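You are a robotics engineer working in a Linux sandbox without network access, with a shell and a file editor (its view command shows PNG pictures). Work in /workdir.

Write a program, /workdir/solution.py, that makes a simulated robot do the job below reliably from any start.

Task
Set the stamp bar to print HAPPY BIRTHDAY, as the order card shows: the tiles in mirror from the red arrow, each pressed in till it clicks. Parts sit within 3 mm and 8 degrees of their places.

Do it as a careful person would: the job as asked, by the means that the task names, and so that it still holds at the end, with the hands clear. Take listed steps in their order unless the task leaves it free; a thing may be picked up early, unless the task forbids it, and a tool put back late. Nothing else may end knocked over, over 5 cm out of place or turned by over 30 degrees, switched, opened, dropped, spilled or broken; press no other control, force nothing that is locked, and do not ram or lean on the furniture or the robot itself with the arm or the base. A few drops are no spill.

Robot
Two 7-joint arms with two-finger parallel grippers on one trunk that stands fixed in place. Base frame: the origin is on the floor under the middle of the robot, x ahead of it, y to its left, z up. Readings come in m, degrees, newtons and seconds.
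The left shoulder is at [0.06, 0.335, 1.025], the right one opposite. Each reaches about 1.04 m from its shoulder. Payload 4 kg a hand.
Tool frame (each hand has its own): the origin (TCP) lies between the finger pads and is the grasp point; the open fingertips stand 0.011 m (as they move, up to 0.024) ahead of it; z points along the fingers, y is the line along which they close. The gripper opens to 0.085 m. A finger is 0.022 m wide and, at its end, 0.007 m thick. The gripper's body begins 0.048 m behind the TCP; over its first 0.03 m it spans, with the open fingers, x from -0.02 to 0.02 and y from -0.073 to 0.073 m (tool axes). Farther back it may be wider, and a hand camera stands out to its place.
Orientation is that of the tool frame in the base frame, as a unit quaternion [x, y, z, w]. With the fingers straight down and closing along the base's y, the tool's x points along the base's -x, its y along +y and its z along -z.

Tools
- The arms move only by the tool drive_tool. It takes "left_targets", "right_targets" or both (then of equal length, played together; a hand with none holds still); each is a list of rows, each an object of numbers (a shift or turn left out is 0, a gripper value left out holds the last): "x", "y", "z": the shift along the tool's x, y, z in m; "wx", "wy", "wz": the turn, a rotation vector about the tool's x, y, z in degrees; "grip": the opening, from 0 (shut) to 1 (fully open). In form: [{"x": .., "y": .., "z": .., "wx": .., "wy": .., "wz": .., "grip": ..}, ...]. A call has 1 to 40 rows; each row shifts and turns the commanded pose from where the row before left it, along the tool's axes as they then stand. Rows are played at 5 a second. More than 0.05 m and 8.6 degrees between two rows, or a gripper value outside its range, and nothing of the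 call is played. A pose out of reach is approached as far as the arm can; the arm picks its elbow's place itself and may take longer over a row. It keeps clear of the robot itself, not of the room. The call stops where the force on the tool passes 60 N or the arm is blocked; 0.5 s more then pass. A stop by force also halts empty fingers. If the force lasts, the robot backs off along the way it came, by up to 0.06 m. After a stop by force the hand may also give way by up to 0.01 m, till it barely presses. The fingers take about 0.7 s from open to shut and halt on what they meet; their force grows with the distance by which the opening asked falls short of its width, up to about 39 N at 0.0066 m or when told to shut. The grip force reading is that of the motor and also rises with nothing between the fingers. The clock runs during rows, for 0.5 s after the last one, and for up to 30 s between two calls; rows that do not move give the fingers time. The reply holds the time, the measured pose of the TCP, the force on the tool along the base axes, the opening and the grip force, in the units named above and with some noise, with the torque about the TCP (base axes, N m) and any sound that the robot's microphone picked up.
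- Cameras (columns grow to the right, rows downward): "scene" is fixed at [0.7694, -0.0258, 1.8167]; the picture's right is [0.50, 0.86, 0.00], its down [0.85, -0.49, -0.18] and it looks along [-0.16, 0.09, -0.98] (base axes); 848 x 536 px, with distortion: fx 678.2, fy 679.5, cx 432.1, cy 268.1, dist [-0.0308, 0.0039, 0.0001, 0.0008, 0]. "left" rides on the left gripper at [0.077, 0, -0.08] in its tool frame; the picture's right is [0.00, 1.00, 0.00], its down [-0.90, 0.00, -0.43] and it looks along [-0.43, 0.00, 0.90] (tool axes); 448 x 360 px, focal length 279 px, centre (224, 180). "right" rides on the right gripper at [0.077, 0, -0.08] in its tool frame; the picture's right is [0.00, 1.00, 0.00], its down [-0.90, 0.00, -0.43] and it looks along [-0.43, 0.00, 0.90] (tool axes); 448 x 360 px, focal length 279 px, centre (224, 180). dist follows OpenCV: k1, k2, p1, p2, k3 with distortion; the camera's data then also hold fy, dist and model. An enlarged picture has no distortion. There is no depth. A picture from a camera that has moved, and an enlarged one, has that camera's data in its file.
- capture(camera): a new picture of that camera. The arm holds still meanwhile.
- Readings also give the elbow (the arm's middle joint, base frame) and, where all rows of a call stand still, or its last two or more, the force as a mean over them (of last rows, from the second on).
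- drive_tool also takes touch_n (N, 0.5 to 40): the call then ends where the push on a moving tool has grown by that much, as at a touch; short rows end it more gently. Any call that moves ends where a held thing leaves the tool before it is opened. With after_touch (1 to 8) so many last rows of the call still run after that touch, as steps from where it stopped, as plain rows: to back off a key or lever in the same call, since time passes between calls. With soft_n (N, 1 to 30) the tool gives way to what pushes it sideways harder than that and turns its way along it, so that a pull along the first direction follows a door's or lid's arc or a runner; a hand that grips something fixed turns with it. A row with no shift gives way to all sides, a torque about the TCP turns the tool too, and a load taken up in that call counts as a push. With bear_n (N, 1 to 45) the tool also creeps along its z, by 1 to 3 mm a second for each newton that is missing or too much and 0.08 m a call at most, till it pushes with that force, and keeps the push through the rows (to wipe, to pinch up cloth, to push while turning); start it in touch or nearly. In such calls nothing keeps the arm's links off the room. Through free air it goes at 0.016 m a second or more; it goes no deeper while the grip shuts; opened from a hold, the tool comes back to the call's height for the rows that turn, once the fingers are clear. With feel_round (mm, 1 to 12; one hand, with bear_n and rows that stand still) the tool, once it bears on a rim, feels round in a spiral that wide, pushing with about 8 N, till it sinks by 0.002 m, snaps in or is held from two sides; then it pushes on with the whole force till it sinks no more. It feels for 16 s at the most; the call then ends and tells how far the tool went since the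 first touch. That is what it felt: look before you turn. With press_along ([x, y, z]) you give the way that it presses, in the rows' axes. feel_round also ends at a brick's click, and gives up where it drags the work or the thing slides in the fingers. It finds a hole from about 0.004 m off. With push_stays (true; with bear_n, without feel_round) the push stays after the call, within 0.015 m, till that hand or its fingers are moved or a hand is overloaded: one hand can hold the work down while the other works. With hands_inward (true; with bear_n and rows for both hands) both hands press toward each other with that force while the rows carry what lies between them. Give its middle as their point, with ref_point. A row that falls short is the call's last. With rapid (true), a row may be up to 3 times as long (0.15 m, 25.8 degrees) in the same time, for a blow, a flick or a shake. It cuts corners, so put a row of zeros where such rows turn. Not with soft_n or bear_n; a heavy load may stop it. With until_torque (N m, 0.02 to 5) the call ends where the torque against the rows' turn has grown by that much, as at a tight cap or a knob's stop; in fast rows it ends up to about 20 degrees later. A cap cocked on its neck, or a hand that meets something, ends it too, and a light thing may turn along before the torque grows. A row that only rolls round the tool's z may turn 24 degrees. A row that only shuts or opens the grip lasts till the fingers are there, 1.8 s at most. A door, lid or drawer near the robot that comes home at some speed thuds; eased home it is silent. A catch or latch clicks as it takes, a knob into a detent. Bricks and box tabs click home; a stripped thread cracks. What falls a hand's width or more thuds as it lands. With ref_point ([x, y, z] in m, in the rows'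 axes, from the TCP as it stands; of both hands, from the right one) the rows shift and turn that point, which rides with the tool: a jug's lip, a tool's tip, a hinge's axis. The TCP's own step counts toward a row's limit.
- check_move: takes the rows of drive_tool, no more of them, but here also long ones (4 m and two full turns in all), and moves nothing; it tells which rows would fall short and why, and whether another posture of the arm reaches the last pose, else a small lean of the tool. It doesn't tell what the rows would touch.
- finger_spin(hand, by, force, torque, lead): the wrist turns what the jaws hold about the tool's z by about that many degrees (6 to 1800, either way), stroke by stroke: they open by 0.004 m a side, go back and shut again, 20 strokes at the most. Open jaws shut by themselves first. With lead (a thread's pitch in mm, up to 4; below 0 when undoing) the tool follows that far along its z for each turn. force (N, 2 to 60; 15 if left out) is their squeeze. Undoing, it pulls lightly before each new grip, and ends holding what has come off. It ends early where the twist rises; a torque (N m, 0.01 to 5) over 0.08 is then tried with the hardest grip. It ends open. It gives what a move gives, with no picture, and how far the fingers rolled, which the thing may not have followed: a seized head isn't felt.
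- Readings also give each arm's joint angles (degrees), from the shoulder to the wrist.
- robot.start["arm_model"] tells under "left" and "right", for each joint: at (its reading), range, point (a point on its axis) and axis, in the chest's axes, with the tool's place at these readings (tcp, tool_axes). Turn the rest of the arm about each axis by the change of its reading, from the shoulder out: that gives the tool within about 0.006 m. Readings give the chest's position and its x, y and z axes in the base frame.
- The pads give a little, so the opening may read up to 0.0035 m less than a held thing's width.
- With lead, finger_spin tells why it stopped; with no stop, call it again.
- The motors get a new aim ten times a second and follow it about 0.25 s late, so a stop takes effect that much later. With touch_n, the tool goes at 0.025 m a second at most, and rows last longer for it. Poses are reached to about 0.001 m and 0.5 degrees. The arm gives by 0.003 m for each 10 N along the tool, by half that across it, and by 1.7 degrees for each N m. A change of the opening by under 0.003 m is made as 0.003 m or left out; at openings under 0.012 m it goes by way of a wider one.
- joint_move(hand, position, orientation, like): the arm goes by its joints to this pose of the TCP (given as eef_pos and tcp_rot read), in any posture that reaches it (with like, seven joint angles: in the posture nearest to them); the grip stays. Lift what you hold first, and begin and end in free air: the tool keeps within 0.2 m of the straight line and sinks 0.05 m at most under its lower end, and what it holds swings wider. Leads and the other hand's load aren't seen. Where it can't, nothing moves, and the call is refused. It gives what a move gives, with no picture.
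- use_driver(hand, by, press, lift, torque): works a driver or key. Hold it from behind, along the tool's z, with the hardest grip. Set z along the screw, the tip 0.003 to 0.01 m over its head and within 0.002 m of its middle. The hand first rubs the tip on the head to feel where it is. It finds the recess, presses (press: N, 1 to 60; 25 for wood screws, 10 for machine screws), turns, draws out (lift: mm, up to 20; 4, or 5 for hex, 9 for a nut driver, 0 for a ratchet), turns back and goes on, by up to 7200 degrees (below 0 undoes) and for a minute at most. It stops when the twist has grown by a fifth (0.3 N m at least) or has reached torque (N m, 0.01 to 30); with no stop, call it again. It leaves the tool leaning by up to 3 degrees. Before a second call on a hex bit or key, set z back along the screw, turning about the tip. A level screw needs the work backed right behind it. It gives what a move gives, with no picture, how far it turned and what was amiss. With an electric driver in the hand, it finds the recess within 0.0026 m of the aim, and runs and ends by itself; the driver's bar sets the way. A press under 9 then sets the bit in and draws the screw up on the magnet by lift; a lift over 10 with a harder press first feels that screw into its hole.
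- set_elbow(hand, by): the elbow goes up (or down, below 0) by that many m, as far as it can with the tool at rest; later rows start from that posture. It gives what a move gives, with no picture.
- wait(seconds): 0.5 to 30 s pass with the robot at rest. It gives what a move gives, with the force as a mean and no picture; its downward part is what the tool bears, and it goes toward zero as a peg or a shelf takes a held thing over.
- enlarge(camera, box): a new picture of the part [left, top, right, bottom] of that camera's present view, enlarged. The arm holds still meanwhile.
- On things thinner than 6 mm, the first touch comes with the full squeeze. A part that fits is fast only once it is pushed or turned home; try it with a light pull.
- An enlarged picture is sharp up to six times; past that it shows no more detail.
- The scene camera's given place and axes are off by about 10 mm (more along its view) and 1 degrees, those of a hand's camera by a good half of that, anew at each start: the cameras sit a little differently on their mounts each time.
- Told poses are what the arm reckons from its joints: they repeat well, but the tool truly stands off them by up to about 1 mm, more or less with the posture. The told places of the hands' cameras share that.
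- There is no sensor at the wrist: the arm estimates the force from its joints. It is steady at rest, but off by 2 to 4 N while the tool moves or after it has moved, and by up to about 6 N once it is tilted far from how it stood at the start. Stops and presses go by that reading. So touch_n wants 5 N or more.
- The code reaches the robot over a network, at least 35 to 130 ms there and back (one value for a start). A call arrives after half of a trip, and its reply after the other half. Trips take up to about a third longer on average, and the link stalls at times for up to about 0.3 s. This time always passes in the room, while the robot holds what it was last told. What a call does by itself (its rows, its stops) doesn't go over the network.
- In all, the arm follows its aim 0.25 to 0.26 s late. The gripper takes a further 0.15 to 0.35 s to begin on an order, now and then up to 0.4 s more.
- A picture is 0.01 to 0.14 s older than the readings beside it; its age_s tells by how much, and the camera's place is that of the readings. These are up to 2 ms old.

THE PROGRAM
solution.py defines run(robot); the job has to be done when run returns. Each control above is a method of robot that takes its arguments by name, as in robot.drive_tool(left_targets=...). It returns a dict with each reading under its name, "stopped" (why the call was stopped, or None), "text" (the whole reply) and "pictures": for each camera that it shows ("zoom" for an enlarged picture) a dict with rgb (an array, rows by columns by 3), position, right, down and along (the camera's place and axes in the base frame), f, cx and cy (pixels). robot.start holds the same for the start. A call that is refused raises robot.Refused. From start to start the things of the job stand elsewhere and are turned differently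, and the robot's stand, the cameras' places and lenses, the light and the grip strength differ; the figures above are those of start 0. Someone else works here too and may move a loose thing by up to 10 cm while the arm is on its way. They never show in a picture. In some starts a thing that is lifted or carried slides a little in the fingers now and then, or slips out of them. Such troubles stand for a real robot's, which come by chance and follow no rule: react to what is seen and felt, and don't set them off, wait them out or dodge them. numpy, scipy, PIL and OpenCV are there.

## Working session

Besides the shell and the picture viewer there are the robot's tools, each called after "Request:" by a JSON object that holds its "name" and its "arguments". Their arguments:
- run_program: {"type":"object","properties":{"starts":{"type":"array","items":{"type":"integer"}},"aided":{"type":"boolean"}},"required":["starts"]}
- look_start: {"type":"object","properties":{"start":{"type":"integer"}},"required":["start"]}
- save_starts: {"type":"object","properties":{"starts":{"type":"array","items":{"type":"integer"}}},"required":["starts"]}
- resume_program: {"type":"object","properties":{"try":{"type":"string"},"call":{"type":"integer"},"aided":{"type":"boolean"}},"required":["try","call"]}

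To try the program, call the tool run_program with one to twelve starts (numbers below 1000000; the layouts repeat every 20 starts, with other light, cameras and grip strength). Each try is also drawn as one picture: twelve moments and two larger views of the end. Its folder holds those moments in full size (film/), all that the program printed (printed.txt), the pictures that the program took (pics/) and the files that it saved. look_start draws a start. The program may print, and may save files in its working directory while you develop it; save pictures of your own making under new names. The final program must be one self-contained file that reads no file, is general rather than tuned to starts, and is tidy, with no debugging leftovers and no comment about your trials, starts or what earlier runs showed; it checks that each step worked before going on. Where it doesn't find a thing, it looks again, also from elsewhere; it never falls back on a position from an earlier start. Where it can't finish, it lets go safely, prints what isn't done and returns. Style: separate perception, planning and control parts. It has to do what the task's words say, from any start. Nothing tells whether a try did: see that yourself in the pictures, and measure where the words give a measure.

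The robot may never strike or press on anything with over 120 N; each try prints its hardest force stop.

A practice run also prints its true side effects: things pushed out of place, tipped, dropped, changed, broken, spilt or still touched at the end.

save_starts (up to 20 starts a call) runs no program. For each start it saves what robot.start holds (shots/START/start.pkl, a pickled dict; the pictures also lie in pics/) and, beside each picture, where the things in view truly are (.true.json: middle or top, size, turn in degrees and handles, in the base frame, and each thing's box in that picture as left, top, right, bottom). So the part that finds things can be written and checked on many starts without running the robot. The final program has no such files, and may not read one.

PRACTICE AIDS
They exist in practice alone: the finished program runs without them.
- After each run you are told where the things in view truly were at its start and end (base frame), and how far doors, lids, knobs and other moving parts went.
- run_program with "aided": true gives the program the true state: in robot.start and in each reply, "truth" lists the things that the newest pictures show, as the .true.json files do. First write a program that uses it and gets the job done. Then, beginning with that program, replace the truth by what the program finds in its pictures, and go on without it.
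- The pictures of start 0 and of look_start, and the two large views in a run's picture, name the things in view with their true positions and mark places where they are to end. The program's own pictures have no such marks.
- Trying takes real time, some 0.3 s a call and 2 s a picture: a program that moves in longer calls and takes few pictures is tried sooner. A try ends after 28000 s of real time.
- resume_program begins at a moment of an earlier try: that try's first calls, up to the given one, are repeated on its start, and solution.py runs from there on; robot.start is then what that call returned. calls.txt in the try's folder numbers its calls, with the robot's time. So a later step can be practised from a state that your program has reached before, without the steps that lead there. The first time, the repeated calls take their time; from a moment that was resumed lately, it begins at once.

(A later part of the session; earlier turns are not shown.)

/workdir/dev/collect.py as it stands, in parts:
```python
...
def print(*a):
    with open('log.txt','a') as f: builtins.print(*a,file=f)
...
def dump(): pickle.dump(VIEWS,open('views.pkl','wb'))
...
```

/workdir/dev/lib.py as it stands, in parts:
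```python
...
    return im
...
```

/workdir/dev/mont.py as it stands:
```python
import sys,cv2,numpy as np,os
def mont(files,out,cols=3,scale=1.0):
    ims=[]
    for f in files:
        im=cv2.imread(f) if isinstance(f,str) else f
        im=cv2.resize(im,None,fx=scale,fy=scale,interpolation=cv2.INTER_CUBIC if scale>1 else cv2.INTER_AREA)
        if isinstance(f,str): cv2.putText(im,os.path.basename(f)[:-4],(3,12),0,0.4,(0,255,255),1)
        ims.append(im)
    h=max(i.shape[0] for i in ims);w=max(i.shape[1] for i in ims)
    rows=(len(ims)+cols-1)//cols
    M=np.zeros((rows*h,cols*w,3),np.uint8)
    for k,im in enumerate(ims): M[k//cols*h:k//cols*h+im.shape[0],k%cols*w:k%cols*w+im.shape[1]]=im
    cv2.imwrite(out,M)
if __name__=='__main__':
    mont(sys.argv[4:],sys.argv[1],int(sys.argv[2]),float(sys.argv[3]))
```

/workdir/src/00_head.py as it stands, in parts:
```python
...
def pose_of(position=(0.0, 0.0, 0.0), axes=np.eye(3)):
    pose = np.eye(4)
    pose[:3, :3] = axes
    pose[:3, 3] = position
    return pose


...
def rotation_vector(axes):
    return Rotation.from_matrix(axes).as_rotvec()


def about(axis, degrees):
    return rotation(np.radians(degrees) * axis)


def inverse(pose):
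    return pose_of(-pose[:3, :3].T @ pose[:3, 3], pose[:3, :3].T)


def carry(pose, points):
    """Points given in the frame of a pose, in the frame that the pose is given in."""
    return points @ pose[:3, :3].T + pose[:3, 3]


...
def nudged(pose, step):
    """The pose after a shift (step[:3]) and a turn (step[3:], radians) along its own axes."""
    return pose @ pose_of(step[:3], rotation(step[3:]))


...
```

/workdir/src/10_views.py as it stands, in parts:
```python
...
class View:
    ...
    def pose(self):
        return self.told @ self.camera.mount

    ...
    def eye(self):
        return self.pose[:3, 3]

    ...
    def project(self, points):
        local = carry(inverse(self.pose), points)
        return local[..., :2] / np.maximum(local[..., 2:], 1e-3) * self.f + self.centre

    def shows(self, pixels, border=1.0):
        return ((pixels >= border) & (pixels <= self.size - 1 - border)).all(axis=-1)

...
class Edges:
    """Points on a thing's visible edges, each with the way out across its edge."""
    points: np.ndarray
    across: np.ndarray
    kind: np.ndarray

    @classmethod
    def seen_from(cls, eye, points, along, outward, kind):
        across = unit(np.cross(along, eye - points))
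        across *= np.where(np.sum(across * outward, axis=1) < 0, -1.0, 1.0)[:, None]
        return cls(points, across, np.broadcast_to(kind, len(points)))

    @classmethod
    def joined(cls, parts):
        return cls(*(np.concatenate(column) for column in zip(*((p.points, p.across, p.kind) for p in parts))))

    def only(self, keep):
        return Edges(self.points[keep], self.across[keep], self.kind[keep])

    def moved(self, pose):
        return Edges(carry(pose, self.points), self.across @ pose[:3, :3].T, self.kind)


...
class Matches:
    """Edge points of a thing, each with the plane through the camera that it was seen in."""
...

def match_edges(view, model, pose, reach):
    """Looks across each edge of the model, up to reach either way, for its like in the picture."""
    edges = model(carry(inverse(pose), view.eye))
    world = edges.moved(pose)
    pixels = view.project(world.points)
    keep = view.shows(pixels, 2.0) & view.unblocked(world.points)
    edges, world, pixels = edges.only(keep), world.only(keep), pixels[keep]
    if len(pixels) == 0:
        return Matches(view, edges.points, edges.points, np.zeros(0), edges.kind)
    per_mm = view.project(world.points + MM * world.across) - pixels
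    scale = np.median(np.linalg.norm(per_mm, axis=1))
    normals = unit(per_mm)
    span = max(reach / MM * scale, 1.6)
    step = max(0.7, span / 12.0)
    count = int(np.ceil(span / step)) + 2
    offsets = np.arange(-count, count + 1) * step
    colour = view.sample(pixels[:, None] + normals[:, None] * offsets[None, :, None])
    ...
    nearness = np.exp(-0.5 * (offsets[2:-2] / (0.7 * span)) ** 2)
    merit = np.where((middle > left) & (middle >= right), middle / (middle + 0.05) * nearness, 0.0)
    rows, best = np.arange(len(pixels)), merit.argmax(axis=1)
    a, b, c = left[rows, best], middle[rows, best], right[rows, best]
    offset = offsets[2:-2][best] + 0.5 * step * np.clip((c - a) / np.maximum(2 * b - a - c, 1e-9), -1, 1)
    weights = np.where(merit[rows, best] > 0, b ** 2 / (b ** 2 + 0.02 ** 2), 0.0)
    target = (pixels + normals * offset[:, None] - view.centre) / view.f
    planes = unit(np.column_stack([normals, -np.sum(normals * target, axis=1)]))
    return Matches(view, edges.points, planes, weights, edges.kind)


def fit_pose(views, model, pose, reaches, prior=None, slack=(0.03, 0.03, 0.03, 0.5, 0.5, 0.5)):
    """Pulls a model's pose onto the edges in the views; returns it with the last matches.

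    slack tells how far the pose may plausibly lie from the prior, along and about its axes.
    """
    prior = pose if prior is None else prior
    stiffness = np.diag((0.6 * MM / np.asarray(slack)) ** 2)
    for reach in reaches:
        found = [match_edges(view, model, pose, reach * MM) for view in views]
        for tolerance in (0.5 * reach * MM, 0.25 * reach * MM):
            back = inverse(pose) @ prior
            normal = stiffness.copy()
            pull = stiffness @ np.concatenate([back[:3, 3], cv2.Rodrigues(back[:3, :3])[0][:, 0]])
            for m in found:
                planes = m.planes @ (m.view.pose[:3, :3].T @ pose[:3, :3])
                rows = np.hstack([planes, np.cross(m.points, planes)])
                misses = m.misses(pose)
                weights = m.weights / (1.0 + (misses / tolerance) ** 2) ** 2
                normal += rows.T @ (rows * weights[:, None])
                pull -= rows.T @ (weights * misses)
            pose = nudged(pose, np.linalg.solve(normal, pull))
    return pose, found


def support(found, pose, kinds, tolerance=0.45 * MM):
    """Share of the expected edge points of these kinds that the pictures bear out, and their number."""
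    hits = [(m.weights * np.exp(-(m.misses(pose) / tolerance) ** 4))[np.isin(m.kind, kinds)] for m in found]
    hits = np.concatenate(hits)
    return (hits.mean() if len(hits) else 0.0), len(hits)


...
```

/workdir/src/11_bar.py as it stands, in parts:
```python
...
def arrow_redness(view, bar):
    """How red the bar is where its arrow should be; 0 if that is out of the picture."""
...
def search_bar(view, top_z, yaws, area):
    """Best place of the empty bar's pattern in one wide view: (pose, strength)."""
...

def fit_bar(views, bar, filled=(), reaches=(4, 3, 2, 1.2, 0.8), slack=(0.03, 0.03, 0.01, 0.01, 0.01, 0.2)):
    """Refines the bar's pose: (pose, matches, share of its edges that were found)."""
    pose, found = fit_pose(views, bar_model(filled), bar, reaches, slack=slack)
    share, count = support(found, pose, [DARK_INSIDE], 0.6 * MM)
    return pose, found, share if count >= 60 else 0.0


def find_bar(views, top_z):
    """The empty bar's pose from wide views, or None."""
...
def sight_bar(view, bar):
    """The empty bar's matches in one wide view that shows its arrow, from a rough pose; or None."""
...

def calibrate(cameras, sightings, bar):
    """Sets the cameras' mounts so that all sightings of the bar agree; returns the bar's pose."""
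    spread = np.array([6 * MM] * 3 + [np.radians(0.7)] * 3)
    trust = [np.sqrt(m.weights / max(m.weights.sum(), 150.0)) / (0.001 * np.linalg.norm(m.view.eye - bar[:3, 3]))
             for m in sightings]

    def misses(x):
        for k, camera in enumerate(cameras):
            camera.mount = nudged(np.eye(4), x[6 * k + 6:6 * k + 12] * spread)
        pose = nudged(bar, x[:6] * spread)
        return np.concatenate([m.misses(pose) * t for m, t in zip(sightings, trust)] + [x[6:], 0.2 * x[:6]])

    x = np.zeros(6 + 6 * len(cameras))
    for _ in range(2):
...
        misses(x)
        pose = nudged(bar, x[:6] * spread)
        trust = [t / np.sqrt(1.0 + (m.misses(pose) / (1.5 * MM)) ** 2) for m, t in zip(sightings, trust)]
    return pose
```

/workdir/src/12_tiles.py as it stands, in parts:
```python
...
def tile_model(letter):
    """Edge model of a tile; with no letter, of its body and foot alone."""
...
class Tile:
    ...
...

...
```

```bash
        ticks = [np.linspace(lo + 1.5 * MM, hi - 1.5 * MM, round((hi - lo) / (2.5 * MM))) for lo, hi in box.T]
        ticks[i] = [box[side, i]]
        face = list(itertools.product(*ticks))
        points += face
        normals += [(2 * side - 1) * np.eye(3)[i]] * len(face)
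    points, normals = np.array(points), np.array(normals)
    outside = np.minimum(*(box_distance(b, points + 0.5 * MM * normals) for b in (TILE_BODY, TILE_FOOT))) > 0
    return points[outside], normals[outside]


def colours_at(view, pose, points):
    """The colours at those of a thing's points that the view shows, and which they are."""
    world = carry(pose, points)
    pixels = view.project(world)
    shown = view.shows(pixels) & view.unblocked(world)
    return (view.sample(pixels[shown]) if shown.any() else np.zeros((0, 3))), shown


def pink_share(views, pose):
    """Share of the tile's bare faces that look pale pink (or are burnt out white)."""
    points, normals = face_samples()
    votes = []
    for view in views:
        eye = carry(inverse(pose), view.eye)
        seen = np.sum(unit(eye - points) * normals, axis=1) > 0.2
        for box in (TILE_BODY, TILE_FOOT, grown(TILE_RELIEF, 0.5 * MM)):
            seen &= ~hidden_by(box, points + 0.1 * MM * normals, eye)
        colour, _ = colours_at(view, pose, points[seen])
        pink = view.pinkness(colour)
        votes.append(((pink > 0.015) & (pink < 0.4)) | (colour.min(axis=1) > 225))
    votes = np.concatenate(votes)
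    return votes.mean() if len(votes) else 0.0


def relief_redness(views, pose):
    """How much redder than the body the raised letter is; None if no view shows it."""
    grid = np.array(list(itertools.product(np.linspace(-6.5, 6.5, 9), np.linspace(-9.5, 9.5, 11), [1.2]))) * MM
    values = []
    for view in views:
        seen = ~hidden_by(grown(TILE_BODY, 0.5 * MM), grid, carry(inverse(pose), view.eye))
        colour, _ = colours_at(view, pose, grid[seen])
        if len(colour) > 40:
            values.append(np.percentile(view.pinkness(colour), 85))
    return max(values) if values else None


def read_letter(views, pose):
    """The letter on a tile at this pose: (letter, pose turned to suit it, likeness, lead over the next)."""
    grid = np.array(list(itertools.product(np.linspace(-8.8, 8.8, 30), np.linspace(-12, 12, 40), [0.0]))) * MM
    half_turn = np.array([-1.0, -1.0, 1.0])
    likeness, weight = {}, 0.0
    for view in views:
        eye = carry(inverse(pose), view.eye)
        colour, shown = colours_at(view, pose, grid)
        if unit(eye)[2] < 0.4 or shown.mean() < 0.8:
            continue
        redness = view.tints(colour)[0]
        redness = np.minimum(redness, np.percentile(redness, 85))
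        weight += unit(eye)[2] ** 2
        for letter, turned in itertools.product(GLYPHS, (False, True)):
            if not (turned and letter in HALF_TURN_ALIKE):
                flip = half_turn if turned else 1.0
                ink = np.clip(0.5 - relief_clearance(letter, grid[shown] * flip, eye * flip) / MM, 0.0, 1.0)
                score = unit(ink - ink.mean()) @ unit(redness - redness.mean())
                likeness[letter, turned] = likeness.get((letter, turned), 0.0) + score * unit(eye)[2] ** 2
    if not likeness:
        return None, pose, 0.0, 0.0
    first, second = sorted(likeness, key=likeness.get, reverse=True)[:2]
    pose = pose @ pose_of(axes=about(Z, 180.0 * first[1]))
    return first[0], pose, likeness[first] / weight, (likeness[first] - likeness[second]) / weight


@dataclass(eq=False)
class Tile:
    pose: np.ndarray
    letter: str = None          # None while its face has not been read
    quality: float = 0.0

    @property
    def middle(self):
        return carry(self.pose, TILE_MIDDLE)

    @property
    def tilt(self):
        return angle_between(self.pose[:3, 2], Z)

    @property
    def lowest(self):
        return lowest_point(self.pose)


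TILE_CORNERS = np.vstack([corners(box) for box in (TILE_BODY, TILE_FOOT, TILE_RELIEF)])


def lowest_point(pose):
    return carry(pose, TILE_CORNERS)[:, 2].min()


def settle_tile(views, pose, letter, reaches=(2.5, 1.6, 1.0, 0.7), **limits):
    """Fits a tile from a rough pose, reads it and rates the fit; None if it is no tile."""
    pose, found = fit_pose(views, tile_model(letter), pose, reaches, **limits)
    if pink_share(views, pose) < 0.6:
        return None
    read, turned, likeness, lead = read_letter(views, pose)
    if read is not None and likeness > 0.5 and (read != letter or gap_between(turned, pose)[1] > 90):
        letter = read
        pose, found = fit_pose(views, tile_model(letter), turned, (1.6, 1.0, 0.7))
        read, turned, likeness, lead = read_letter(views, pose)
    outline, count = support(found, pose, [OUTLINE])
    crease, _ = support(found, pose, [CREASE], 0.6 * MM)
    pink = pink_share(views, pose)
    if read is not None:
        strokes, _ = support(found, pose, [DARK_INSIDE])
        good = (read == letter and gap_between(turned, pose)[1] < 90 and likeness > 0.8 and lead > 0.02
                and strokes > 0.55 and outline > 0.25 and pink > 0.75)
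        return Tile(pose, letter, 0.2 + (likeness + strokes + outline + 0.3 * crease) / 3.3) if good else None
    redness = relief_redness(views, pose)
    good = count > 45 and outline > 0.55 and pink > 0.85 and (redness is None or redness > 0.25)
    return Tile(pose, letter, (2.0 * outline + 0.5 * crease + pink) / 3.5) if good else None


def spread_of(points):
    """Middle of a plane point set, and the matrix that stretches a round set to its shape."""
    values, vectors = np.linalg.eigh(np.cov(points.T))
    return points.mean(axis=0), vectors @ np.diag(np.sqrt(np.maximum(values, 1e-12))) @ vectors.T


def signature(points):
    """Rings-by-sectors histogram of a point set that has been made round."""
    radius, angle = np.linalg.norm(points, axis=1), np.arctan2(points[:, 1], points[:, 0])
    counts = np.histogram2d(radius, angle, (10, 72), ((0.0, 3.0), (-np.pi, np.pi)))[0]
    counts = ndimage.gaussian_filter(counts, (0.6, 1.8), mode=("constant", "wrap"))
    counts = counts / np.sqrt(np.arange(10) + 1.0)[:, None]
    counts -= 0.7 * counts.mean(axis=1, keepdims=True)
    return counts / np.linalg.norm(counts)


@functools.cache
def glyph_signature(letter):
    rows, columns = np.nonzero(glyph_field(letter)[::2, ::2] < 0.3 * MM)
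    points = np.column_stack([columns, rows]) * 2 * GLYPH_STEP - GLYPH_HALF
    middle, shape = spread_of(points)
    return middle, shape, np.fft.rfft(signature((points - middle) @ np.linalg.inv(shape)))


def letter_guesses(view, pixels, z):
    """Rough (letter, pose) pairs for a red blob that may be a letter at about height z."""
    spot = view.at_height(pixels.mean(axis=0), z)
    sight = unit(view.eye - spot)
    facing = rotation(unit(np.cross(Z, sight)) * np.radians(angle_between(Z, sight)))
    rays = view.at_height(pixels, z) - view.eye
    points = ((rays * ((spot - view.eye) @ sight / (rays @ sight))[:, None] + view.eye - spot) @ facing)[:, :2]
    middle, shape = spread_of(points)
    seen = np.fft.rfft(signature((points - middle) @ np.linalg.inv(shape)))
    ranked = []
    for letter in GLYPHS:
        _, own_shape, own = glyph_signature(letter)
        likeness = np.fft.irfft(seen * np.conj(own)).sum(axis=0)
        for sector in np.nonzero((likeness >= np.roll(likeness, 1)) & (likeness > np.roll(likeness, -1)))[0]:
            warp = shape @ about(Z, 5.0 * sector)[:2, :2] @ np.linalg.inv(own_shape)
            large, small = np.linalg.svd(warp)[1]
            if likeness[sector] > 0.6 and 0.85 < large < 1.25 and small > 0.4:
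                ranked.append((likeness[sector], letter, warp))
    for _, letter, warp in sorted(ranked, key=lambda entry: -entry[0])[:2]:
        u, (large, small), vt = np.linalg.svd(warp)
        lean = np.sqrt(1.0 - (small / large) ** 2) * vt[1]
        columns = [np.vstack([warp / large, sign * lean]) for sign in (1.0, -1.0)]
        options = [facing @ np.column_stack([c[:, 0], c[:, 1], np.cross(c[:, 0], c[:, 1])]) for c in columns]
        options.sort(key=lambda axes: -axes[2, 2])
        level = about(Z, np.degrees(np.arctan2(*(options[0][1::-1, 0] + options[0][:2, 1] * [-1, 1]))))
        for axes in [level] * bool(options[0][2, 2] > 0.8) + options:
            yield letter, pose_of(spot - axes @ np.append(glyph_signature(letter)[0], MM), axes)


def tiles_by_letter(view, z):
    """Tiles whose letter shows in the view; z is roughly the height of the letters."""
    pink = view.pinkness(view.colour).astype(np.float32)
    tiles, tried = [], []
    for level in (0.3, 0.2, 0.45):
        count, labels, stats, middles = cv2.connectedComponentsWithStats((pink > level).astype(np.uint8))
        for k in range(1, count):
            spot = view.at_height(middles[k], z)
            per_mm = view.f * MM / np.linalg.norm(spot - view.eye)
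            area = stats[k, cv2.CC_STAT_AREA] / per_mm ** 2
            whole = view.shows(np.array([stats[k, :2], stats[k, :2] + stats[k, 2:4] - 1])).all()
            known = any(np.linalg.norm(view.project(t.pose[:3, 3]) - middles[k]) < 10 * per_mm for t in tiles)
            again = any(np.linalg.norm(spot - s) < 0.6 * MM and 0.7 < area / a < 1.4 for s, a in tried)
            if known or again or not whole or not 30 < area < 300 or stats[k, 2:4].max() > 32 * per_mm:
                continue
            tried.append((spot, area))
            pixels = np.argwhere(labels == k)[:, ::-1]
            best = None
            for letter, pose in letter_guesses(view, pixels, z):
                tile = settle_tile([view], pose, letter)
                if tile and tile.letter and (best is None or tile.quality > best.quality):
                    best = tile
                if best and best.quality > 1.0:
                    break
            tiles += [best] if best else []
    return tiles


@functools.cache
def resting_axes():
    """A spread of the ways a tile can lie, leaving out those that differ by a half turn of the letter."""
    ways = [about(Z, yaw) @ about(X, flip) for flip in (0, 180) for yaw in range(0, 180, 12)]
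    for lean in [about(Y, 90), about(X, 90), about(X, 55), about(Y, 62), about(X, 25), about(Y, 28)]:
        ways += [about(Z, yaw) @ lean for yaw in range(0, 360, 12)]
    return ways


def tiles_by_shape(view, table_z, known):
    """Tiles that show no letter, found by the edges of their body and foot."""
    spot = view.at_height(view.size / 2.0, table_z + 0.011)
    per_mm = view.f * MM / np.linalg.norm(spot - view.eye)
    shrink = min(1.0, 1.0 / per_mm)
    small = cv2.resize(view.colour, None, fx=shrink, fy=shrink, interpolation=cv2.INTER_AREA)
    pink = view.pinkness(small)
    pale = (((pink > 0.015) & (pink < 0.4)) | (small.min(axis=2) > 225)).astype(np.float32)
    tinted = ((pink > 0.04) & (small[..., 1] > 25)).astype(np.float32)
    for tile in known:
        hull = cv2.convexHull(np.round(view.project(carry(tile.pose, TILE_CORNERS)) * shrink).astype(np.int32))
        for mask in (pale, tinted):
            cv2.fillConvexPoly(mask, hull, 0.0)
    room = (cv2.blur(pale, (13, 13)) > 0.6) & (cv2.blur(tinted, (31, 31)) > 0.02)
    if not room.any():
        return []
    channels = np.dstack([np.log(small[..., 1] + 25.0), 2.0 * np.clip(pink, 0.0, 0.15)]).astype(np.float32)
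    dx, dy = cv2.Sobel(channels, -1, 1, 0) / 8.0, cv2.Sobel(channels, -1, 0, 1) / 8.0
    strongest = (dx ** 2 + dy ** 2).argmax(axis=2)[..., None]
    dx, dy = np.take_along_axis(dx, strongest, 2)[..., 0], np.take_along_axis(dy, strongest, 2)[..., 0]
    size, way, pad = np.hypot(dx, dy), np.arctan2(dy, dx), 40
    layers = []
    for k in range(12):
        layer = (size / (size + 0.03) * np.cos(way - np.pi * k / 12) ** 12).astype(np.float32)
        layers.append(np.pad(0.5 * (layer + cv2.dilate(layer, np.ones((3, 3)))), pad))
    height, width = room.shape
    ranked = []
    for axes in resting_axes():
        pose = pose_of(spot - axes @ TILE_MIDDLE, axes)
        edges = block_edges(carry(inverse(pose), view.eye), 4.0 * MM).moved(pose)
        edges = edges.only(edges.kind == OUTLINE)
        pixels = view.project(edges.points)
        normals = view.project(edges.points + MM * edges.across) - pixels
        bins = np.round(np.arctan2(normals[:, 1], normals[:, 0]) * 12 / np.pi).astype(int) % 12
        offsets = np.clip(np.round((pixels - view.project(spot)) * shrink).astype(int), -pad, pad) + pad
        total = sum(layers[k][v:v + height, u:u + width] for k, (u, v) in zip(bins, offsets)) * room
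        _, score, _, place = cv2.minMaxLoc(total)
        ranked.append((score / (len(bins) + 4.0), axes, (np.array(place) + 0.5) / shrink - 0.5))
    tiles = []
    for score, axes, pixel in sorted(ranked, key=lambda entry: -entry[0])[:8]:
        if score > 0.3:
            pose = pose_of(view.at_height(pixel, spot[2]) - axes @ TILE_MIDDLE, axes)
            tiles.append(settle_tile([view], pose, None, (3.0, 2.2, 1.5, 1.0, 0.7)))
    return [tile for tile in tiles if tile]


def distinct(tiles):
    """The best of each group of sightings that are of one tile."""
    kept = []
    for tile in sorted(tiles, key=lambda t: -t.quality):
        if all(np.linalg.norm(tile.middle - other.middle) > 0.015 for other in kept):
            kept.append(tile)
    return kept


def tiles_in(view, table_z):
    """The tiles in an enlarged view. The card's printed letters are left out: they lie too low."""
    def standing(tiles):
        return [t for t in tiles if -0.006 < t.lowest - table_z < 0.045]

    tiles = standing(tiles_by_letter(view, table_z + 0.021))
    return distinct(tiles + standing(tiles_by_shape(view, table_z, tiles)))


def pink_spots(view, table_z):
    """Places on the table that look pink in a wide view and are worth a closer look."""
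    colour = cv2.GaussianBlur(view.colour, (0, 0), 1.0)
    pink = view.pinkness(colour)
    cloth = ((pink > 0.2) & (view.tints(colour)[1] > 0.2)).astype(np.uint8)
    cloth = cv2.dilate(cv2.morphologyEx(cloth, cv2.MORPH_OPEN, np.ones((9, 9))), np.ones((7, 7)))
    strength = (pink * (colour[..., 1] + 8.0) * (1 - cloth) * clear_of_fingers()).astype(np.float32)
    pixels = np.argwhere((strength >= cv2.dilate(strength, np.ones((9, 9)))) & (strength > 6.5))[:, ::-1]
    spots = view.at_height(pixels[view.shows(pixels, 12.0)], table_z + 0.018)
    within = ((spots[:, :2] > WORK_AREA[0]) & (spots[:, :2] < WORK_AREA[1])).all(axis=1)
    return spots[within & (np.linalg.norm(spots - view.eye, axis=1) < 0.62)]


E
cat > dev/lib.py <<'E'
import glob,sys,pickle,time,os
sys.path.insert(0,'/workdir/dev')
from mont import mont
for f in sorted(glob.glob('/workdir/src/*.py')): exec(compile(open(f).read(),f,'exec'))
np.set_printoptions(precision=4,suppress=True,linewidth=170)
def load_survey(path):
    d=pickle.load(open(path,'rb')); cams={h:Camera() for h in HANDS}; V=[]
    for w in d['views']:
        w['rgb']=cv2.imdecode(w['png'],1); v=View(w,cams[w['hand']]); v.tag=w['tag']; v.hand=w['hand']; v.truth=w.get('truth'); V.append(v)
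    for h in HANDS: cams[h].learn_cast([v for v in V if v.hand==h and v.tag=='ref'])
    return d,cams,V
def draw(view,items,scale=1):
    im=cv2.resize(np.ascontiguousarray(view.rgb[...,::-1]),None,fx=scale,fy=scale)
    for model,pose,txt in items:
        e=model(carry(inverse(pose),view.eye)).moved(pose)
        for p,k in zip((view.project(e.points)+.5)*scale-.5,e.kind):
            if abs(p).max()<5000: cv2.circle(im,tuple(np.round(p*16).astype(int)),10,[(0,255,0),(0,255,255),(255,100,0)][k],-1,cv2.LINE_AA,4)
        if txt: cv2.putText(im,txt,tuple(np.clip((view.project(pose[:3,3])*scale+[-50,-60]).astype(int),14,[300*scale,350*scale])),0,.6,(255,255,0),2)
    return im
def yaw_of(p): return np.degrees(np.arctan2(p[1,0],p[0,0]))
E
cat > dev/t_cal.py <<'E'
exec(open('/workdir/dev/lib.py').read())
for f in sys.argv[1:]:
    d,cams,V=load_survey(f); t=time.time()
    bar=find_bar([v for v in V if v.tag=='ref' and abs(v.eye[1])<.2 and v.pose[2,2]<-.8],TABLE_Z+.019)
    print(f,[c.cast for c in cams.values()],bar[:3,3],yaw_of(bar),[(x['centre'],x['yaw']) for x in d['truth'] if x['name']=='stamp bar'],time.time()-t)
    S=[m for m in (sight_bar(v,bar) for v in V if v.tag=='ref') if m]
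    bar=calibrate(list(cams.values()),S,bar); print(len(S),bar[:3,3],yaw_of(bar),time.time()-t)
    for it in range(2):
      C=[]
      for v in V:
        if v.tag=='cal':
            for sg in (1,-1): pass
            p,fo,sh=fit_bar([v],bar); 
            if it==0: print(round(sh,2),np.round((p[:3,3]-bar[:3,3])*1000,1),end=' ')
            if sh>.5: C+=fo
      bar=calibrate(list(cams.values()),S+C,bar); print('\n',len(C),bar[:3,3],yaw_of(bar),bar[:3,2],time.time()-t)
    for h,c in cams.items(): print(h,c.mount[:3,3]*1000,np.degrees(rotation_vector(c.mount[:3,:3])))
    print(np.array([np.sqrt(np.median(m.misses(bar)**2))*1000 for m in S+C]).round(2))
    print('bias',np.array([np.median(m.misses(fit_bar([m.view],bar)[0]))*1000 for m in C]).round(2))
    pickle.dump((bar,{h:c.mount for h,c in cams.items()}),open(f.replace('survey','cal'),'wb'))
E
python3 dev/t_cal.py runs/005*/survey.pkl
```

```text
Traceback (most recent call last):
  File "/workdir/dev/t_cal.py", line 5, in <module>
    print(f,[c.cast for c in cams.values()],bar[:3,3],yaw_of(bar),[(x['centre'],x['yaw']) for x in d['truth'] if x['name']=='stamp bar'],time.time()-t)
                                            ~~~^^^^^^
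TypeError: 'NoneType' object is not subscriptable
```

```bash
cd /workdir
cat > dev/t.py <<'E'
exec(open('/workdir/dev/lib.py').read())
for f in sorted(glob.glob('runs/005*/survey.pkl')):
  d,cams,V=load_survey(f)
  for v in [v for v in V if v.tag=='ref' and abs(v.eye[1])<.2 and v.pose[2,2]<-.8]:
    p,s=search_bar(v,.779,np.arange(0,180,3.),WORK_AREA); q,fo,sh=fit_bar([v],p)
    print(p[:3,3],round(yaw_of(p)),round(s,2),q[:3,3],round(sh,2),len(fo[0].points),arrow_redness(v,q),arrow_redness(v,q@pose_of(axes=about(Z,180))))
E
python3 dev/t.py
```

```text
[ 0.508 -0.024  0.779] 90 1.11 [ 0.5103 -0.0255  0.777 ] 0.34 560 0.014904975891113281 0.6779170036315918
[ 0.52  -0.026  0.779] 90 0.94 [ 0.5191 -0.0266  0.7809] 0.41 560 0.013787037692964077 0.5618019104003906
[ 0.512 -0.024  0.779] 90 0.92 [ 0.5115 -0.0261  0.7735] 0.52 485 0.009163141250610352 0.0
[ 0.516 -0.024  0.779] 90 0.93 [ 0.5163 -0.0245  0.781 ] 0.49 560 0.0 0.33093953132629395
[0.546 0.116 0.779] 117 0.59 [0.541  0.1172 0.7846] 0.28 560 -0.01247859001159668 -0.0047190189361572266
[0.582 0.06  0.779] 114 0.7 [0.5816 0.06   0.7796] 0.48 560 0.020155765116214752 0.2381175458431244
[0.566 0.058 0.779] 117 0.59 [0.5641 0.0601 0.7902] 0.51 560 0.0181121826171875 0.8290369510650635
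[0.582 0.064 0.779] 114 0.86 [0.582  0.064  0.7781] 0.76 454 0.0 0.45530566573143005
```

```bash
cd /workdir; python3 - <<'E'
s=open('src/10_views.py').read()
s=s.replace("""    kind: np.ndarray

    def misses""","""    kind: np.ndarray
    pixel: float = 0.0          # size of a pixel at the thing

    def misses""")
s=s.replace("return Matches(view, edges.points, planes, weights, edges.kind)","return Matches(view, edges.points, planes, weights, edges.kind, MM / scale)")
s=s.replace("(misses / tolerance) ** 2) ** 2","(misses / max(tolerance, 1.5 * m.pixel)) ** 2) ** 2")
s=s.replace("""    hits = [(m.weights * np.exp(-(m.misses(pose) / tolerance) ** 4))[np.isin(m.kind, kinds)] for m in found]
    hits = np.concatenate(hits)
""","""    hits = np.concatenate([
        (m.weights * np.exp(-(m.misses(pose) / max(tolerance, m.pixel)) ** 4))[np.isin(m.kind, kinds)] for m in found])
""")
open('src/10_views.py','w').write(s)
E
python3 dev/t.py; python3 dev/t_cal.py runs/005*/survey.pkl
```

```text
[ 0.508 -0.024  0.779] 90 1.11 [ 0.5113 -0.025   0.7754] 0.91 560 0.015327692031860352 0.6554749011993408
[ 0.52  -0.026  0.779] 90 0.94 [ 0.5166 -0.0264  0.7837] 0.87 560 0.014186866581439972 0.5599274635314941
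[ 0.512 -0.024  0.779] 90 0.92 [ 0.5118 -0.026   0.7747] 0.89 483 0.009359359741210938 0.0
[ 0.516 -0.024  0.779] 90 0.93 [ 0.5167 -0.0244  0.7826] 0.84 560 0.0 0.33685779571533203
[0.546 0.116 0.779] 117 0.59 [0.5387 0.1174 0.7879] 0.68 560 -0.014400005340576172 -0.008321523666381836
[0.582 0.06  0.779] 114 0.7 [0.5801 0.059  0.7813] 0.84 560 0.02085743099451065 0.24213775992393494
[0.566 0.058 0.779] 117 0.59 [0.5639 0.0599 0.7919] 0.86 560 0.0191957950592041 0.8462483882904053
[0.582 0.064 0.779] 114 0.86 [0.5818 0.0637 0.779 ] 0.99 454 0.0 0.4578941762447357
runs/005_start17/survey.pkl [array([0.    , 0.0286]), array([ 0.0148, -0.0222])] [ 0.5113 -0.025   0.7754] -89.38193970166476 [([0.51, -0.023, 0.769], -90.0)] 1.2691431045532227
7 [ 0.5115 -0.0238  0.7806] -89.40391789919174 1.780229091644287
0.93 [ 1.4 -0.3 -3. ] 0.93 [ 0.9  2.4 -1.9] 0.89 [-1.2  4.1 -3.5] 0.88 [-4.   4.3 -3.6] 0.44 [ 0.7  2.  -4.2] 0.46 [ 1.4 -0.9 -3.7] 0.85 [-3.2 -2.7 -3.8] 0.91 [-3.6  5.3 -3.3] 0.9 [0.1 0.2 0.4] 0.87 [-0.9 -0.3  1. ] 0.79 [-1.9 -1.5 -0.2] 0.76 [-3.  -0.7  0.5] 0.79 [-3.7  0.3  0.2] 0.73 [-3.5  1.6  0.8] 0.77 [-1.8  2.   0.1] 0.85 [-3.7 -0.5  0.3] 
 14 [ 0.5095 -0.0232  0.7795] -89.42270719872062 [ 0.0768 -0.0013  0.997 ] 2.1607093811035156

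 16 [ 0.5094 -0.0232  0.7794] -89.4118649322534 [ 0.0633 -0.001   0.998 ] 2.8102729320526123
left [ 0.7407  0.1019 -4.9858] [-0.0128  0.2211  0.145 ]
right [-1.7483 -6.617   1.4644] [ 0.1397  0.6152 -0.2828]
[0.68 0.74 0.82 0.53 0.57 0.62 0.59 0.28 0.26 0.4  0.37 0.43 0.48 0.54 0.6  0.33 0.34 0.49 0.6  0.47 0.55 0.55 0.72]
bias [0.24 0.21 0.37 0.45 0.42 0.42 0.45 0.62 0.3  0.26 0.49 0.54 0.46 0.49 0.46 0.67]
runs/005_start3/survey.pkl [array([ 0.    , -0.0087]), array([-0.0299, -0.0862])] [0.5639 0.0599 0.7919] -64.01659570057188 [([0.574, 0.063, 0.771], -64.0)] 1.800750732421875
4 [0.5736 0.0619 0.7824] -64.03755739549517 2.3452043533325195
0.85 [-0.7  0.3  2. ] 0.94 [ 0.8 -0.5  2.4] 0.91 [2.1 0.9 2.2] 0.91 [1.4 2.5 2.6] 0.91 [0.1 3.5 3.1] 0.91 [-0.2  3.4  3.2] 0.89 [-2.1  2.7  2.7] 0.89 [0.1 2.9 2. ] 0.98 [-0.8  0.2 -2. ] 0.97 [-0.4  1.  -2.2] 0.97 [ 0.3  2.1 -2.2] 0.98 [ 2.2  1.7 -2.6] 0.98 [ 2.4  0.9 -2.2] 0.98 [ 1.5  0.1 -2.6] 0.98 [ 0.8 -0.8 -2.1] 0.96 [ 1.4  0.1 -2.1] 
 16 [0.5741 0.0632 0.7825] -63.602399590289174 [0.021  0.0121 0.9997] 3.071086883544922

 16 [0.5741 0.0632 0.7825] -63.60227292486486 [0.0182 0.0107 0.9998] 3.563016653060913
left [ 2.8516  2.9308 12.5087] [-0.2126  0.0951 -0.3407]
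right [ 0.0057  0.7312 -5.733 ] [ 0.2848  0.0877 -1.0869]
[0.56 0.52 0.81 0.42 0.48 0.38 0.38 0.43 0.43 0.48 0.74 0.66 0.4  0.31 0.33 0.51 0.26 0.21 0.36 0.47]
bias [0.41 0.2  0.38 0.42 0.39 0.36 0.41 0.62 0.14 0.18 0.25 0.26 0.2  0.21 0.19 0.38]
```

```bash
cd /workdir; python3 - <<'E'
s=open('src/10_views.py').read()
a=s.index('@dataclass\nclass Matches');b=s.index('def match_edges')
s=s[:a]+'''@dataclass
class Matches:
    """Edge points of a thing, each with the plane through the camera that it was seen in."""
    view: View
    points: np.ndarray
    planes: np.ndarray
    weights: np.ndarray
    kind: np.ndarray
    rise: np.ndarray            # 1 where the picture gets brighter outward, -1 where darker
    pixel: float = MM           # size of a pixel at the thing
    bleed: float = 0.0          # how far bright parts spread into dark ones

    def misses(self, pose):
        local = carry(inverse(self.view.pose) @ pose, self.points)
        return np.sum(local * self.planes, axis=1) - self.rise * self.bleed


'''+s[b:]
s=s.replace("return Matches(view, edges.points, edges.points, np.zeros(0), edges.kind)","return Matches(view, edges.points, edges.points, np.zeros(0), edges.kind, np.zeros(0))")
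s=s.replace("    return Matches(view, edges.points, planes, weights, edges.kind, MM / scale)","    rise = np.tanh(green[rows, best + 1] / 0.1)\n    return Matches(view, edges.points, planes, weights, edges.kind, rise, MM / scale)")
a=s.index('    prior = pose if prior');b=s.index('def support')
s=s[:a]+'''    prior = pose if prior is None else prior
    stiffness = (0.6 * MM / np.asarray(slack)) ** 2
    for reach in reaches:
        found = [match_edges(view, model, pose, reach * MM) for view in views]
        for tolerance in (0.5 * reach * MM, 0.25 * reach * MM):
            back = inverse(pose) @ prior
            normal = np.diag(np.concatenate([stiffness, np.full(len(found), 10.0)]))
            pull = normal @ np.concatenate([back[:3, 3], cv2.Rodrigues(back[:3, :3])[0][:, 0],
                                            [0.4 * m.pixel - m.bleed for m in found]])
            for k, m in enumerate(found):
                planes = m.planes @ (m.view.pose[:3, :3].T @ pose[:3, :3])
                rows = np.hstack([planes, np.cross(m.points, planes), -np.outer(m.rise, np.eye(len(found))[k])])
                misses = m.misses(pose)
                weights = m.weights / (1.0 + (misses / max(tolerance, 1.2 * m.pixel)) ** 2) ** 2
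                normal += rows.T @ (rows * weights[:, None])
                pull -= rows.T @ (weights * misses)
            step = np.linalg.solve(normal, pull)
            pose = nudged(pose, step[:6])
            for m, change in zip(found, step[6:]):
                m.bleed = np.clip(m.bleed + change, -0.5 * m.pixel, 1.5 * m.pixel)
    return pose, found


'''+s[b:]
open('src/10_views.py','w').write(s)
s=open('src/11_bar.py').read()
a=s.index('def calibrate')
s=s[:a]+'''def calibrate(camera, sightings, bar, top=None):
    """Sets a camera's mount so that its sightings of the bar agree; returns the bar's pose.

    top is a point of the bar's top that the hand has touched, if there is one.
    """
    spread = np.array([6 * MM] * 3 + [np.radians(0.7)] * 3)
    trust = [np.sqrt(m.weights / max(m.weights.sum(), 150.0)) / (0.001 * np.linalg.norm(m.view.eye - bar[:3, 3]))
             for m in sightings]

    def misses(x):
        camera.mount = nudged(np.eye(4), x[6:] * spread)
        pose = nudged(bar, x[:6] * spread)
        height = (pose[2, 3] - TABLE_Z + BAR_BOX[0, 2]) / (6 * MM)
        if top is not None:
            height = carry(inverse(pose), top)[2] / (0.2 * MM)
        plausible = [*x[6:], *(pose[:2, 2] / np.radians(1.0)), height]
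        return np.concatenate([m.misses(pose) * t for m, t in zip(sightings, trust)] + [plausible, 0.1 * x[:6]])

    x = np.zeros(12)
    for _ in range(2):
        x = least_squares(misses, x, max_nfev=8).x
        misses(x)
        pose = nudged(bar, x[:6] * spread)
        trust = [t / np.sqrt(1.0 + (m.misses(pose) / (1.5 * MM)) ** 2) for m, t in zip(sightings, trust)]
    return pose


'''
s=s.replace("slack=(0.03, 0.03, 0.01, 0.01, 0.01, 0.2)","slack=(0.03, 0.03, 0.01, 0.003, 0.01, 0.2)")
open('src/11_bar.py','w').write(s)
E
cat > dev/t_cal.py <<'E'
exec(open('/workdir/dev/lib.py').read())
for f in sys.argv[1:]:
    d,cams,V=load_survey(f); t=time.time()
    bar0=find_bar([v for v in V if v.tag=='ref' and abs(v.eye[1])<.2 and v.pose[2,2]<-.8],TABLE_Z+.019)
    tr=[x for x in d['truth'] if x['name']=='stamp bar'][0]; print(tr['centre'],tr['yaw'],tr['foot_top_z'])
    for h,cam in cams.items():
      S=[m for m in (sight_bar(v,bar0) for v in V if v.tag=='ref' and v.hand==h) if m]
      bar=calibrate(cam,S,bar0); C=[]
      for v in V:
        if v.tag=='cal' and v.hand==h:
            p,fo,sh=fit_bar([v],bar); print(round(sh,2),end=' ')
            if sh>.5: C+=fo; bar=calibrate(cam,S+C,bar)
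      print(len(S),len(C),bar[:3,3],round(yaw_of(bar),2),bar[:3,2],round(time.time()-t))
      bar=calibrate(cam,S+C,bar,np.array([*bar[:2,3],np.mean(tr['foot_top_z'])+.0095]))
      print(h,bar[:3,3],cam.mount[:3,3]*1000,np.degrees(rotation_vector(cam.mount[:3,:3])),np.array([np.sqrt(np.median(m.misses(bar)**2))*1000 for m in S+C]).round(2))
    pickle.dump((bar,{h:c.mount for h,c in cams.items()}),open(f.replace('survey','cal'),'wb'))
E
python3 dev/t_cal.py runs/005*/survey.pkl
cat > dev/t_tiles.py <<'E'
exec(open('/workdir/dev/lib.py').read())
for f in sys.argv[1:]:
    d,cams,V=load_survey(f); bar,mo=pickle.load(open(f.replace('survey','cal'),'rb'))
    for h in cams: cams[h].mount=mo[h]
    TR={tuple(x['centre']):x for v in V if v.truth for x in v.truth if x['name']=='stamp tile'}; TR=list(TR.values()); C=np.array([x['centre'] for x in TR])
    t=time.time(); res={i:[] for i in range(len(TR))}; ims=[]; miss=[]; false=[]
    for n,v in enumerate(v for v in V if v.tag=='zoom'):
        T=tiles_in(v,TABLE_Z); got=set()
        im=draw(v,[(tile_model(x.letter),x.pose,f'{x.letter} {x.quality:.2f} {x.tilt:.0f}') for x in T]); cv2.putText(im,str(n),(3,350),0,.8,(0,0,255),2)
        for x in T:
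            dd=np.linalg.norm(C-x.middle,axis=1); i=dd.argmin()
            if dd[i]>.012: false.append(f'{n}:{x.letter} {x.quality:.2f} {x.tilt:.0f} {x.middle.round(3)}'); ims.append(im); continue
            got.add(i); res[i].append(f"{n}:{x.letter} q{x.quality:.2f} d{dd[i]*1000:.1f} t{x.tilt:.0f} y{(yaw_of(x.pose)-TR[i]['yaw']+180)%360-180:.0f}")
            if abs(x.tilt-TR[i]['tilt'])>8 or dd[i]>.006: ims.append(im)
        px=v.project(C); 
        for i in np.nonzero(v.shows(px,60))[0]:
            if i not in got: res[i].append(f'{n}:MISS'); ims.append(im)
    print(f,time.time()-t,'false',false)
    for i,r in res.items(): print(TR[i]['centre'][:2],TR[i]['tilt'],' | '.join(r))
    if ims: mont(ims[:15],'dev/m_'+f.split('/')[1]+'.png',5,.7)
E
python3 dev/t_tiles.py runs/005*/survey.pkl
```

```text
[0.51, -0.023, 0.769] -90.0 [0.76, 0.779]
0.99 0.99 0.99 0.99 0.99 0.93 0.99 0.99 1 8 [ 0.5091 -0.023   0.778 ] -89.64 [ 0.0005 -0.0016  1.    ] 2
left [ 0.5091 -0.023   0.779 ] [ 0.9078 -0.1933 -4.1434] [-0.0437  0.162   0.3376] [0.22 0.11 0.14 0.14 0.18 0.09 0.12 0.27 0.3 ]
0.99 0.99 0.99 0.99 0.99 0.94 0.98 0.99 5 8 [ 0.5095 -0.0234  0.7802] -89.49 [ 0.0002 -0.0023  1.    ] 3
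right [ 0.5096 -0.0234  0.779 ] [-1.598  -6.6917  2.1674] [ 0.1639  0.5911 -0.2423] [0.29 0.23 0.26 0.22 0.28 0.18 0.14 0.15 0.14 0.15 0.22 0.23 0.26]
[0.574, 0.063, 0.771] -64.0 [0.762, 0.781]
0.99 0.99 0.99 0.99 0.99 0.99 0.99 0.99 2 8 [0.5739 0.0637 0.7821] -63.8 [-0.0013  0.0009  1.    ] 2
left [0.5739 0.0637 0.781 ] [ 3.0762  2.5918 14.5468] [-0.1634 -0.0078 -0.0896] [0.63 0.19 0.22 0.25 0.16 0.15 0.08 0.17 0.34 0.67]
1.0 1.0 1.0 1.0 1.0 1.0 1.0 0.99 2 8 [0.5742 0.0625 0.7822] -63.67 [0.0002 0.0012 1.    ] 3
right [0.5742 0.0625 0.781 ] [ 0.0767  0.177  -3.558 ] [ 0.3121  0.0874 -1.0245] [0.38 0.28 0.13 0.16 0.1  0.26 0.09 0.28 0.11 0.29]
runs/005_start17/survey.pkl 16.82318139076233 false ['6:None 0.82 21 [0.406 0.074 0.775]', '41:None 0.64 54 [ 0.393 -0.158  0.796]']
[0.411, 0.404] 0 11:H q1.14 d2.4 t1 y180 | 31:H q1.15 d2.0 t1 y180
[0.456, 0.053] 11 6:A q1.16 d3.8 t12 y-0 | 25:A q1.09 d2.4 t10 y-1
[0.614, -0.29] 0 15:P q1.02 d1.6 t2 y0 | 37:P q1.08 d7.7 t1 y-0 | 50:P q1.14 d3.3 t1 y-0 | 58:P q1.12 d4.3 t1 y-0
[0.359, -0.209] 0 17:P q1.11 d2.8 t1 y-0 | 39:P q1.10 d5.3 t1 y-0 | 41:P q1.11 d7.8 t1 y-1
[0.377, -0.14] 0 0:Y q1.11 d6.5 t0 y0 | 17:Y q1.11 d5.7 t1 y0 | 20:Y q1.13 d2.4 t1 y-0 | 41:Y q1.13 d5.3 t1 y0 | 42:Y q1.11 d2.9 t1 y0 | 43:Y q1.12 d5.5 t1 y0
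[0.361, -0.351] 13 14:MISS | 36:MISS
[0.359, 0.037] 90 4:None q0.95 d2.6 t90 y142 | 5:None q0.94 d2.1 t90 y153 | 23:None q0.96 d0.7 t90 y62 | 24:None q0.97 d1.0 t90 y73
[0.45, 0.113] 0 6:I q1.15 d2.0 t0 y-179 | 25:I q1.11 d5.0 t1 y0 | 26:None q0.89 d3.5 t2 y1 | 27:I q1.14 d3.8 t1 y-179
[0.452, -0.151] 18 2:R q1.06 d1.4 t18 y0 | 19:R q1.04 d2.1 t16 y0 | 40:R q1.08 d5.7 t18 y-0 | 42:R q1.08 d5.9 t18 y0
[0.497, -0.446] 0 13:T q1.13 d2.8 t1 y1 | 34:T q1.16 d4.4 t0 y0 | 49:T q1.09 d0.9 t1 y0
[0.428, -0.014] 0 3:H q1.12 d2.9 t1 y-179 | 22:H q1.10 d1.7 t1 y0
[0.352, 0.413] 0 12:D q1.08 d1.0 t1 y-1 | 32:D q1.09 d5.2 t3 y-1
[0.621, 0.378] 0 30:A q1.14 d3.3 t1 y0 | 44:A q1.16 d1.2 t1 y-0 | 56:A q1.14 d3.5 t1 y-0
[0.564, -0.163] 0 1:Y q1.12 d4.5 t1 y0 | 18:Y q1.14 d5.9 t1 y0 | 52:Y q1.16 d7.8 t1 y0 | 60:Y q1.09 d2.0 t5 y0
[0.392, 0.213] 0 8:MISS | 9:MISS | 28:MISS
[0.461, -0.379] 0 13:MISS | 34:V q0.90 d7.2 t40 y2 | 35:V q0.90 d7.8 t40 y2
runs/005_start3/survey.pkl 18.32991886138916 false ['1:A 0.89 78 [ 0.536 -0.038  0.773]', '7:V 1.12 1 [ 0.598 -0.256  0.779]', '9:V 1.09 1 [ 0.599 -0.257  0.778]', '12:A 0.88 73 [ 0.528 -0.042  0.785]', '22:None 0.68 24 [0.792 0.443 0.783]', '27:V 1.04 1 [ 0.601 -0.257  0.775]', '28:T 0.99 1 [ 0.582 -0.325  0.78 ]', '29:T 1.01 11 [ 0.577 -0.326  0.785]', '32:None 0.64 177 [0.536 0.221 0.769]', '48:V 1.14 1 [ 0.6   -0.258  0.778]', '52:A 1.01 50 [ 0.537 -0.038  0.769]', '54:A 1.00 2 [ 0.537 -0.03   0.767]', '62:None 0.75 6 [0.736 0.475 0.787]', '63:V 1.14 1 [ 0.6   -0.257  0.777]', '70:A 1.09 4 [ 0.537 -0.044  0.768]']
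[0.666, 0.26] 90 3:M q0.90 d4.0 t91 y-40 | 17:None q0.94 d0.9 t90 y-97 | 33:None q0.94 d0.7 t89 y-124 | 34:None q0.93 d1.4 t89 y-131 | 58:R q0.86 d5.9 t90 y89
[0.483, 0.462] 0 6:A q1.10 d7.9 t1 y-1 | 21:A q1.13 d9.5 t3 y1
[0.834, -0.16] 0 68:P q1.06 d5.5 t2 y0
[0.65, -0.316] 0 9:P q0.93 d0.7 t1 y-0 | 27:P q1.10 d1.2 t1 y-1 | 28:P q1.11 d1.2 t1 y-0 | 45:P q1.11 d1.0 t2 y-0 | 65:P q1.12 d1.8 t2 y-0
[0.486, -0.19] 90 0:Y q0.98 d3.6 t92 y92 | 10:Y q1.11 d4.0 t90 y-147 | 30:None q0.92 d1.9 t90 y83 | 49:None q0.97 d1.7 t89 y151 | 66:None q0.95 d1.3 t90 y-66
[0.53, -0.311] 0 7:None q0.75 d3.5 t178 y0 | 8:* q0.93 d6.9 t2 y-1 | 29:* q1.03 d5.8 t2 y1 | 46:MISS | 47:None q0.77 d6.2 t178 y-0 | 64:None q0.81 d6.0 t178 y-0
[0.632, 0.526] 0 23:B q1.07 d1.8 t1 y-1 | 40:B q1.07 d2.0 t1 y-1
[0.74, 0.484] 0 22:I q1.11 d4.8 t1 y179 | 39:I q1.14 d1.4 t1 y180 | 61:None q0.98 d2.2 t3 y180 | 62:None q0.98 d2.3 t3 y180
[0.711, -0.058] 0 11:R q1.03 d1.2 t1 y0 | 13:R q1.03 d1.5 t1 y1 | 53:R q1.09 d1.0 t0 y0 | 71:R q1.07 d2.5 t1 y0
[0.589, -0.321] 0 7:MISS | 9:MISS | 27:T q1.14 d4.6 t1 y-1 | 29:T q1.14 d3.5 t1 y-0 | 44:T q1.18 d2.9 t1 y-1 | 63:T q1.11 d1.3 t2 y-2
[0.49, 0.322] 0 4:H q1.16 d1.6 t1 y-0 | 5:H q1.15 d1.6 t1 y-0 | 19:H q1.12 d2.0 t1 y-0 | 36:None q0.85 d2.1 t15 y-0
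[0.805, 0.444] 0 22:None q0.96 d1.8 t3 y-1 | 38:D q1.06 d2.8 t1 y-0 | 61:MISS
[0.704, 0.228] 0 3:A q1.13 d3.9 t1 y-1 | 17:A q1.14 d4.0 t1 y-0 | 33:A q1.17 d3.9 t0 y-1 | 34:A q1.17 d4.8 t0 y-0 | 58:A q1.15 d6.6 t2 y0
[0.489, -0.159] 0 0:Y q1.16 d6.6 t1 y-0 | 10:Y q1.16 d5.3 t1 y0 | 30:Y q1.11 d4.3 t2 y0 | 31:Y q1.14 d3.7 t4 y-0 | 49:Y q1.10 d6.6 t1 y-0 | 66:Y q1.10 d2.4 t1 y0
[0.542, 0.313] 0 4:L q1.08 d5.0 t1 y0 | 18:MISS | 35:MISS | 59:L q1.12 d1.3 t2 y0
[0.6, 0.365] 0 18:MISS | 20:MISS | 37:E q1.13 d1.5 t0 y-0 | 60:E q1.06 d4.9 t2 y-0
[0.658, -0.153] 0 11:M q1.13 d3.8 t2 y0 | 50:M q1.10 d3.1 t1 y-1 | 51:MISS | 67:M q1.16 d0.6 t1 y0
```

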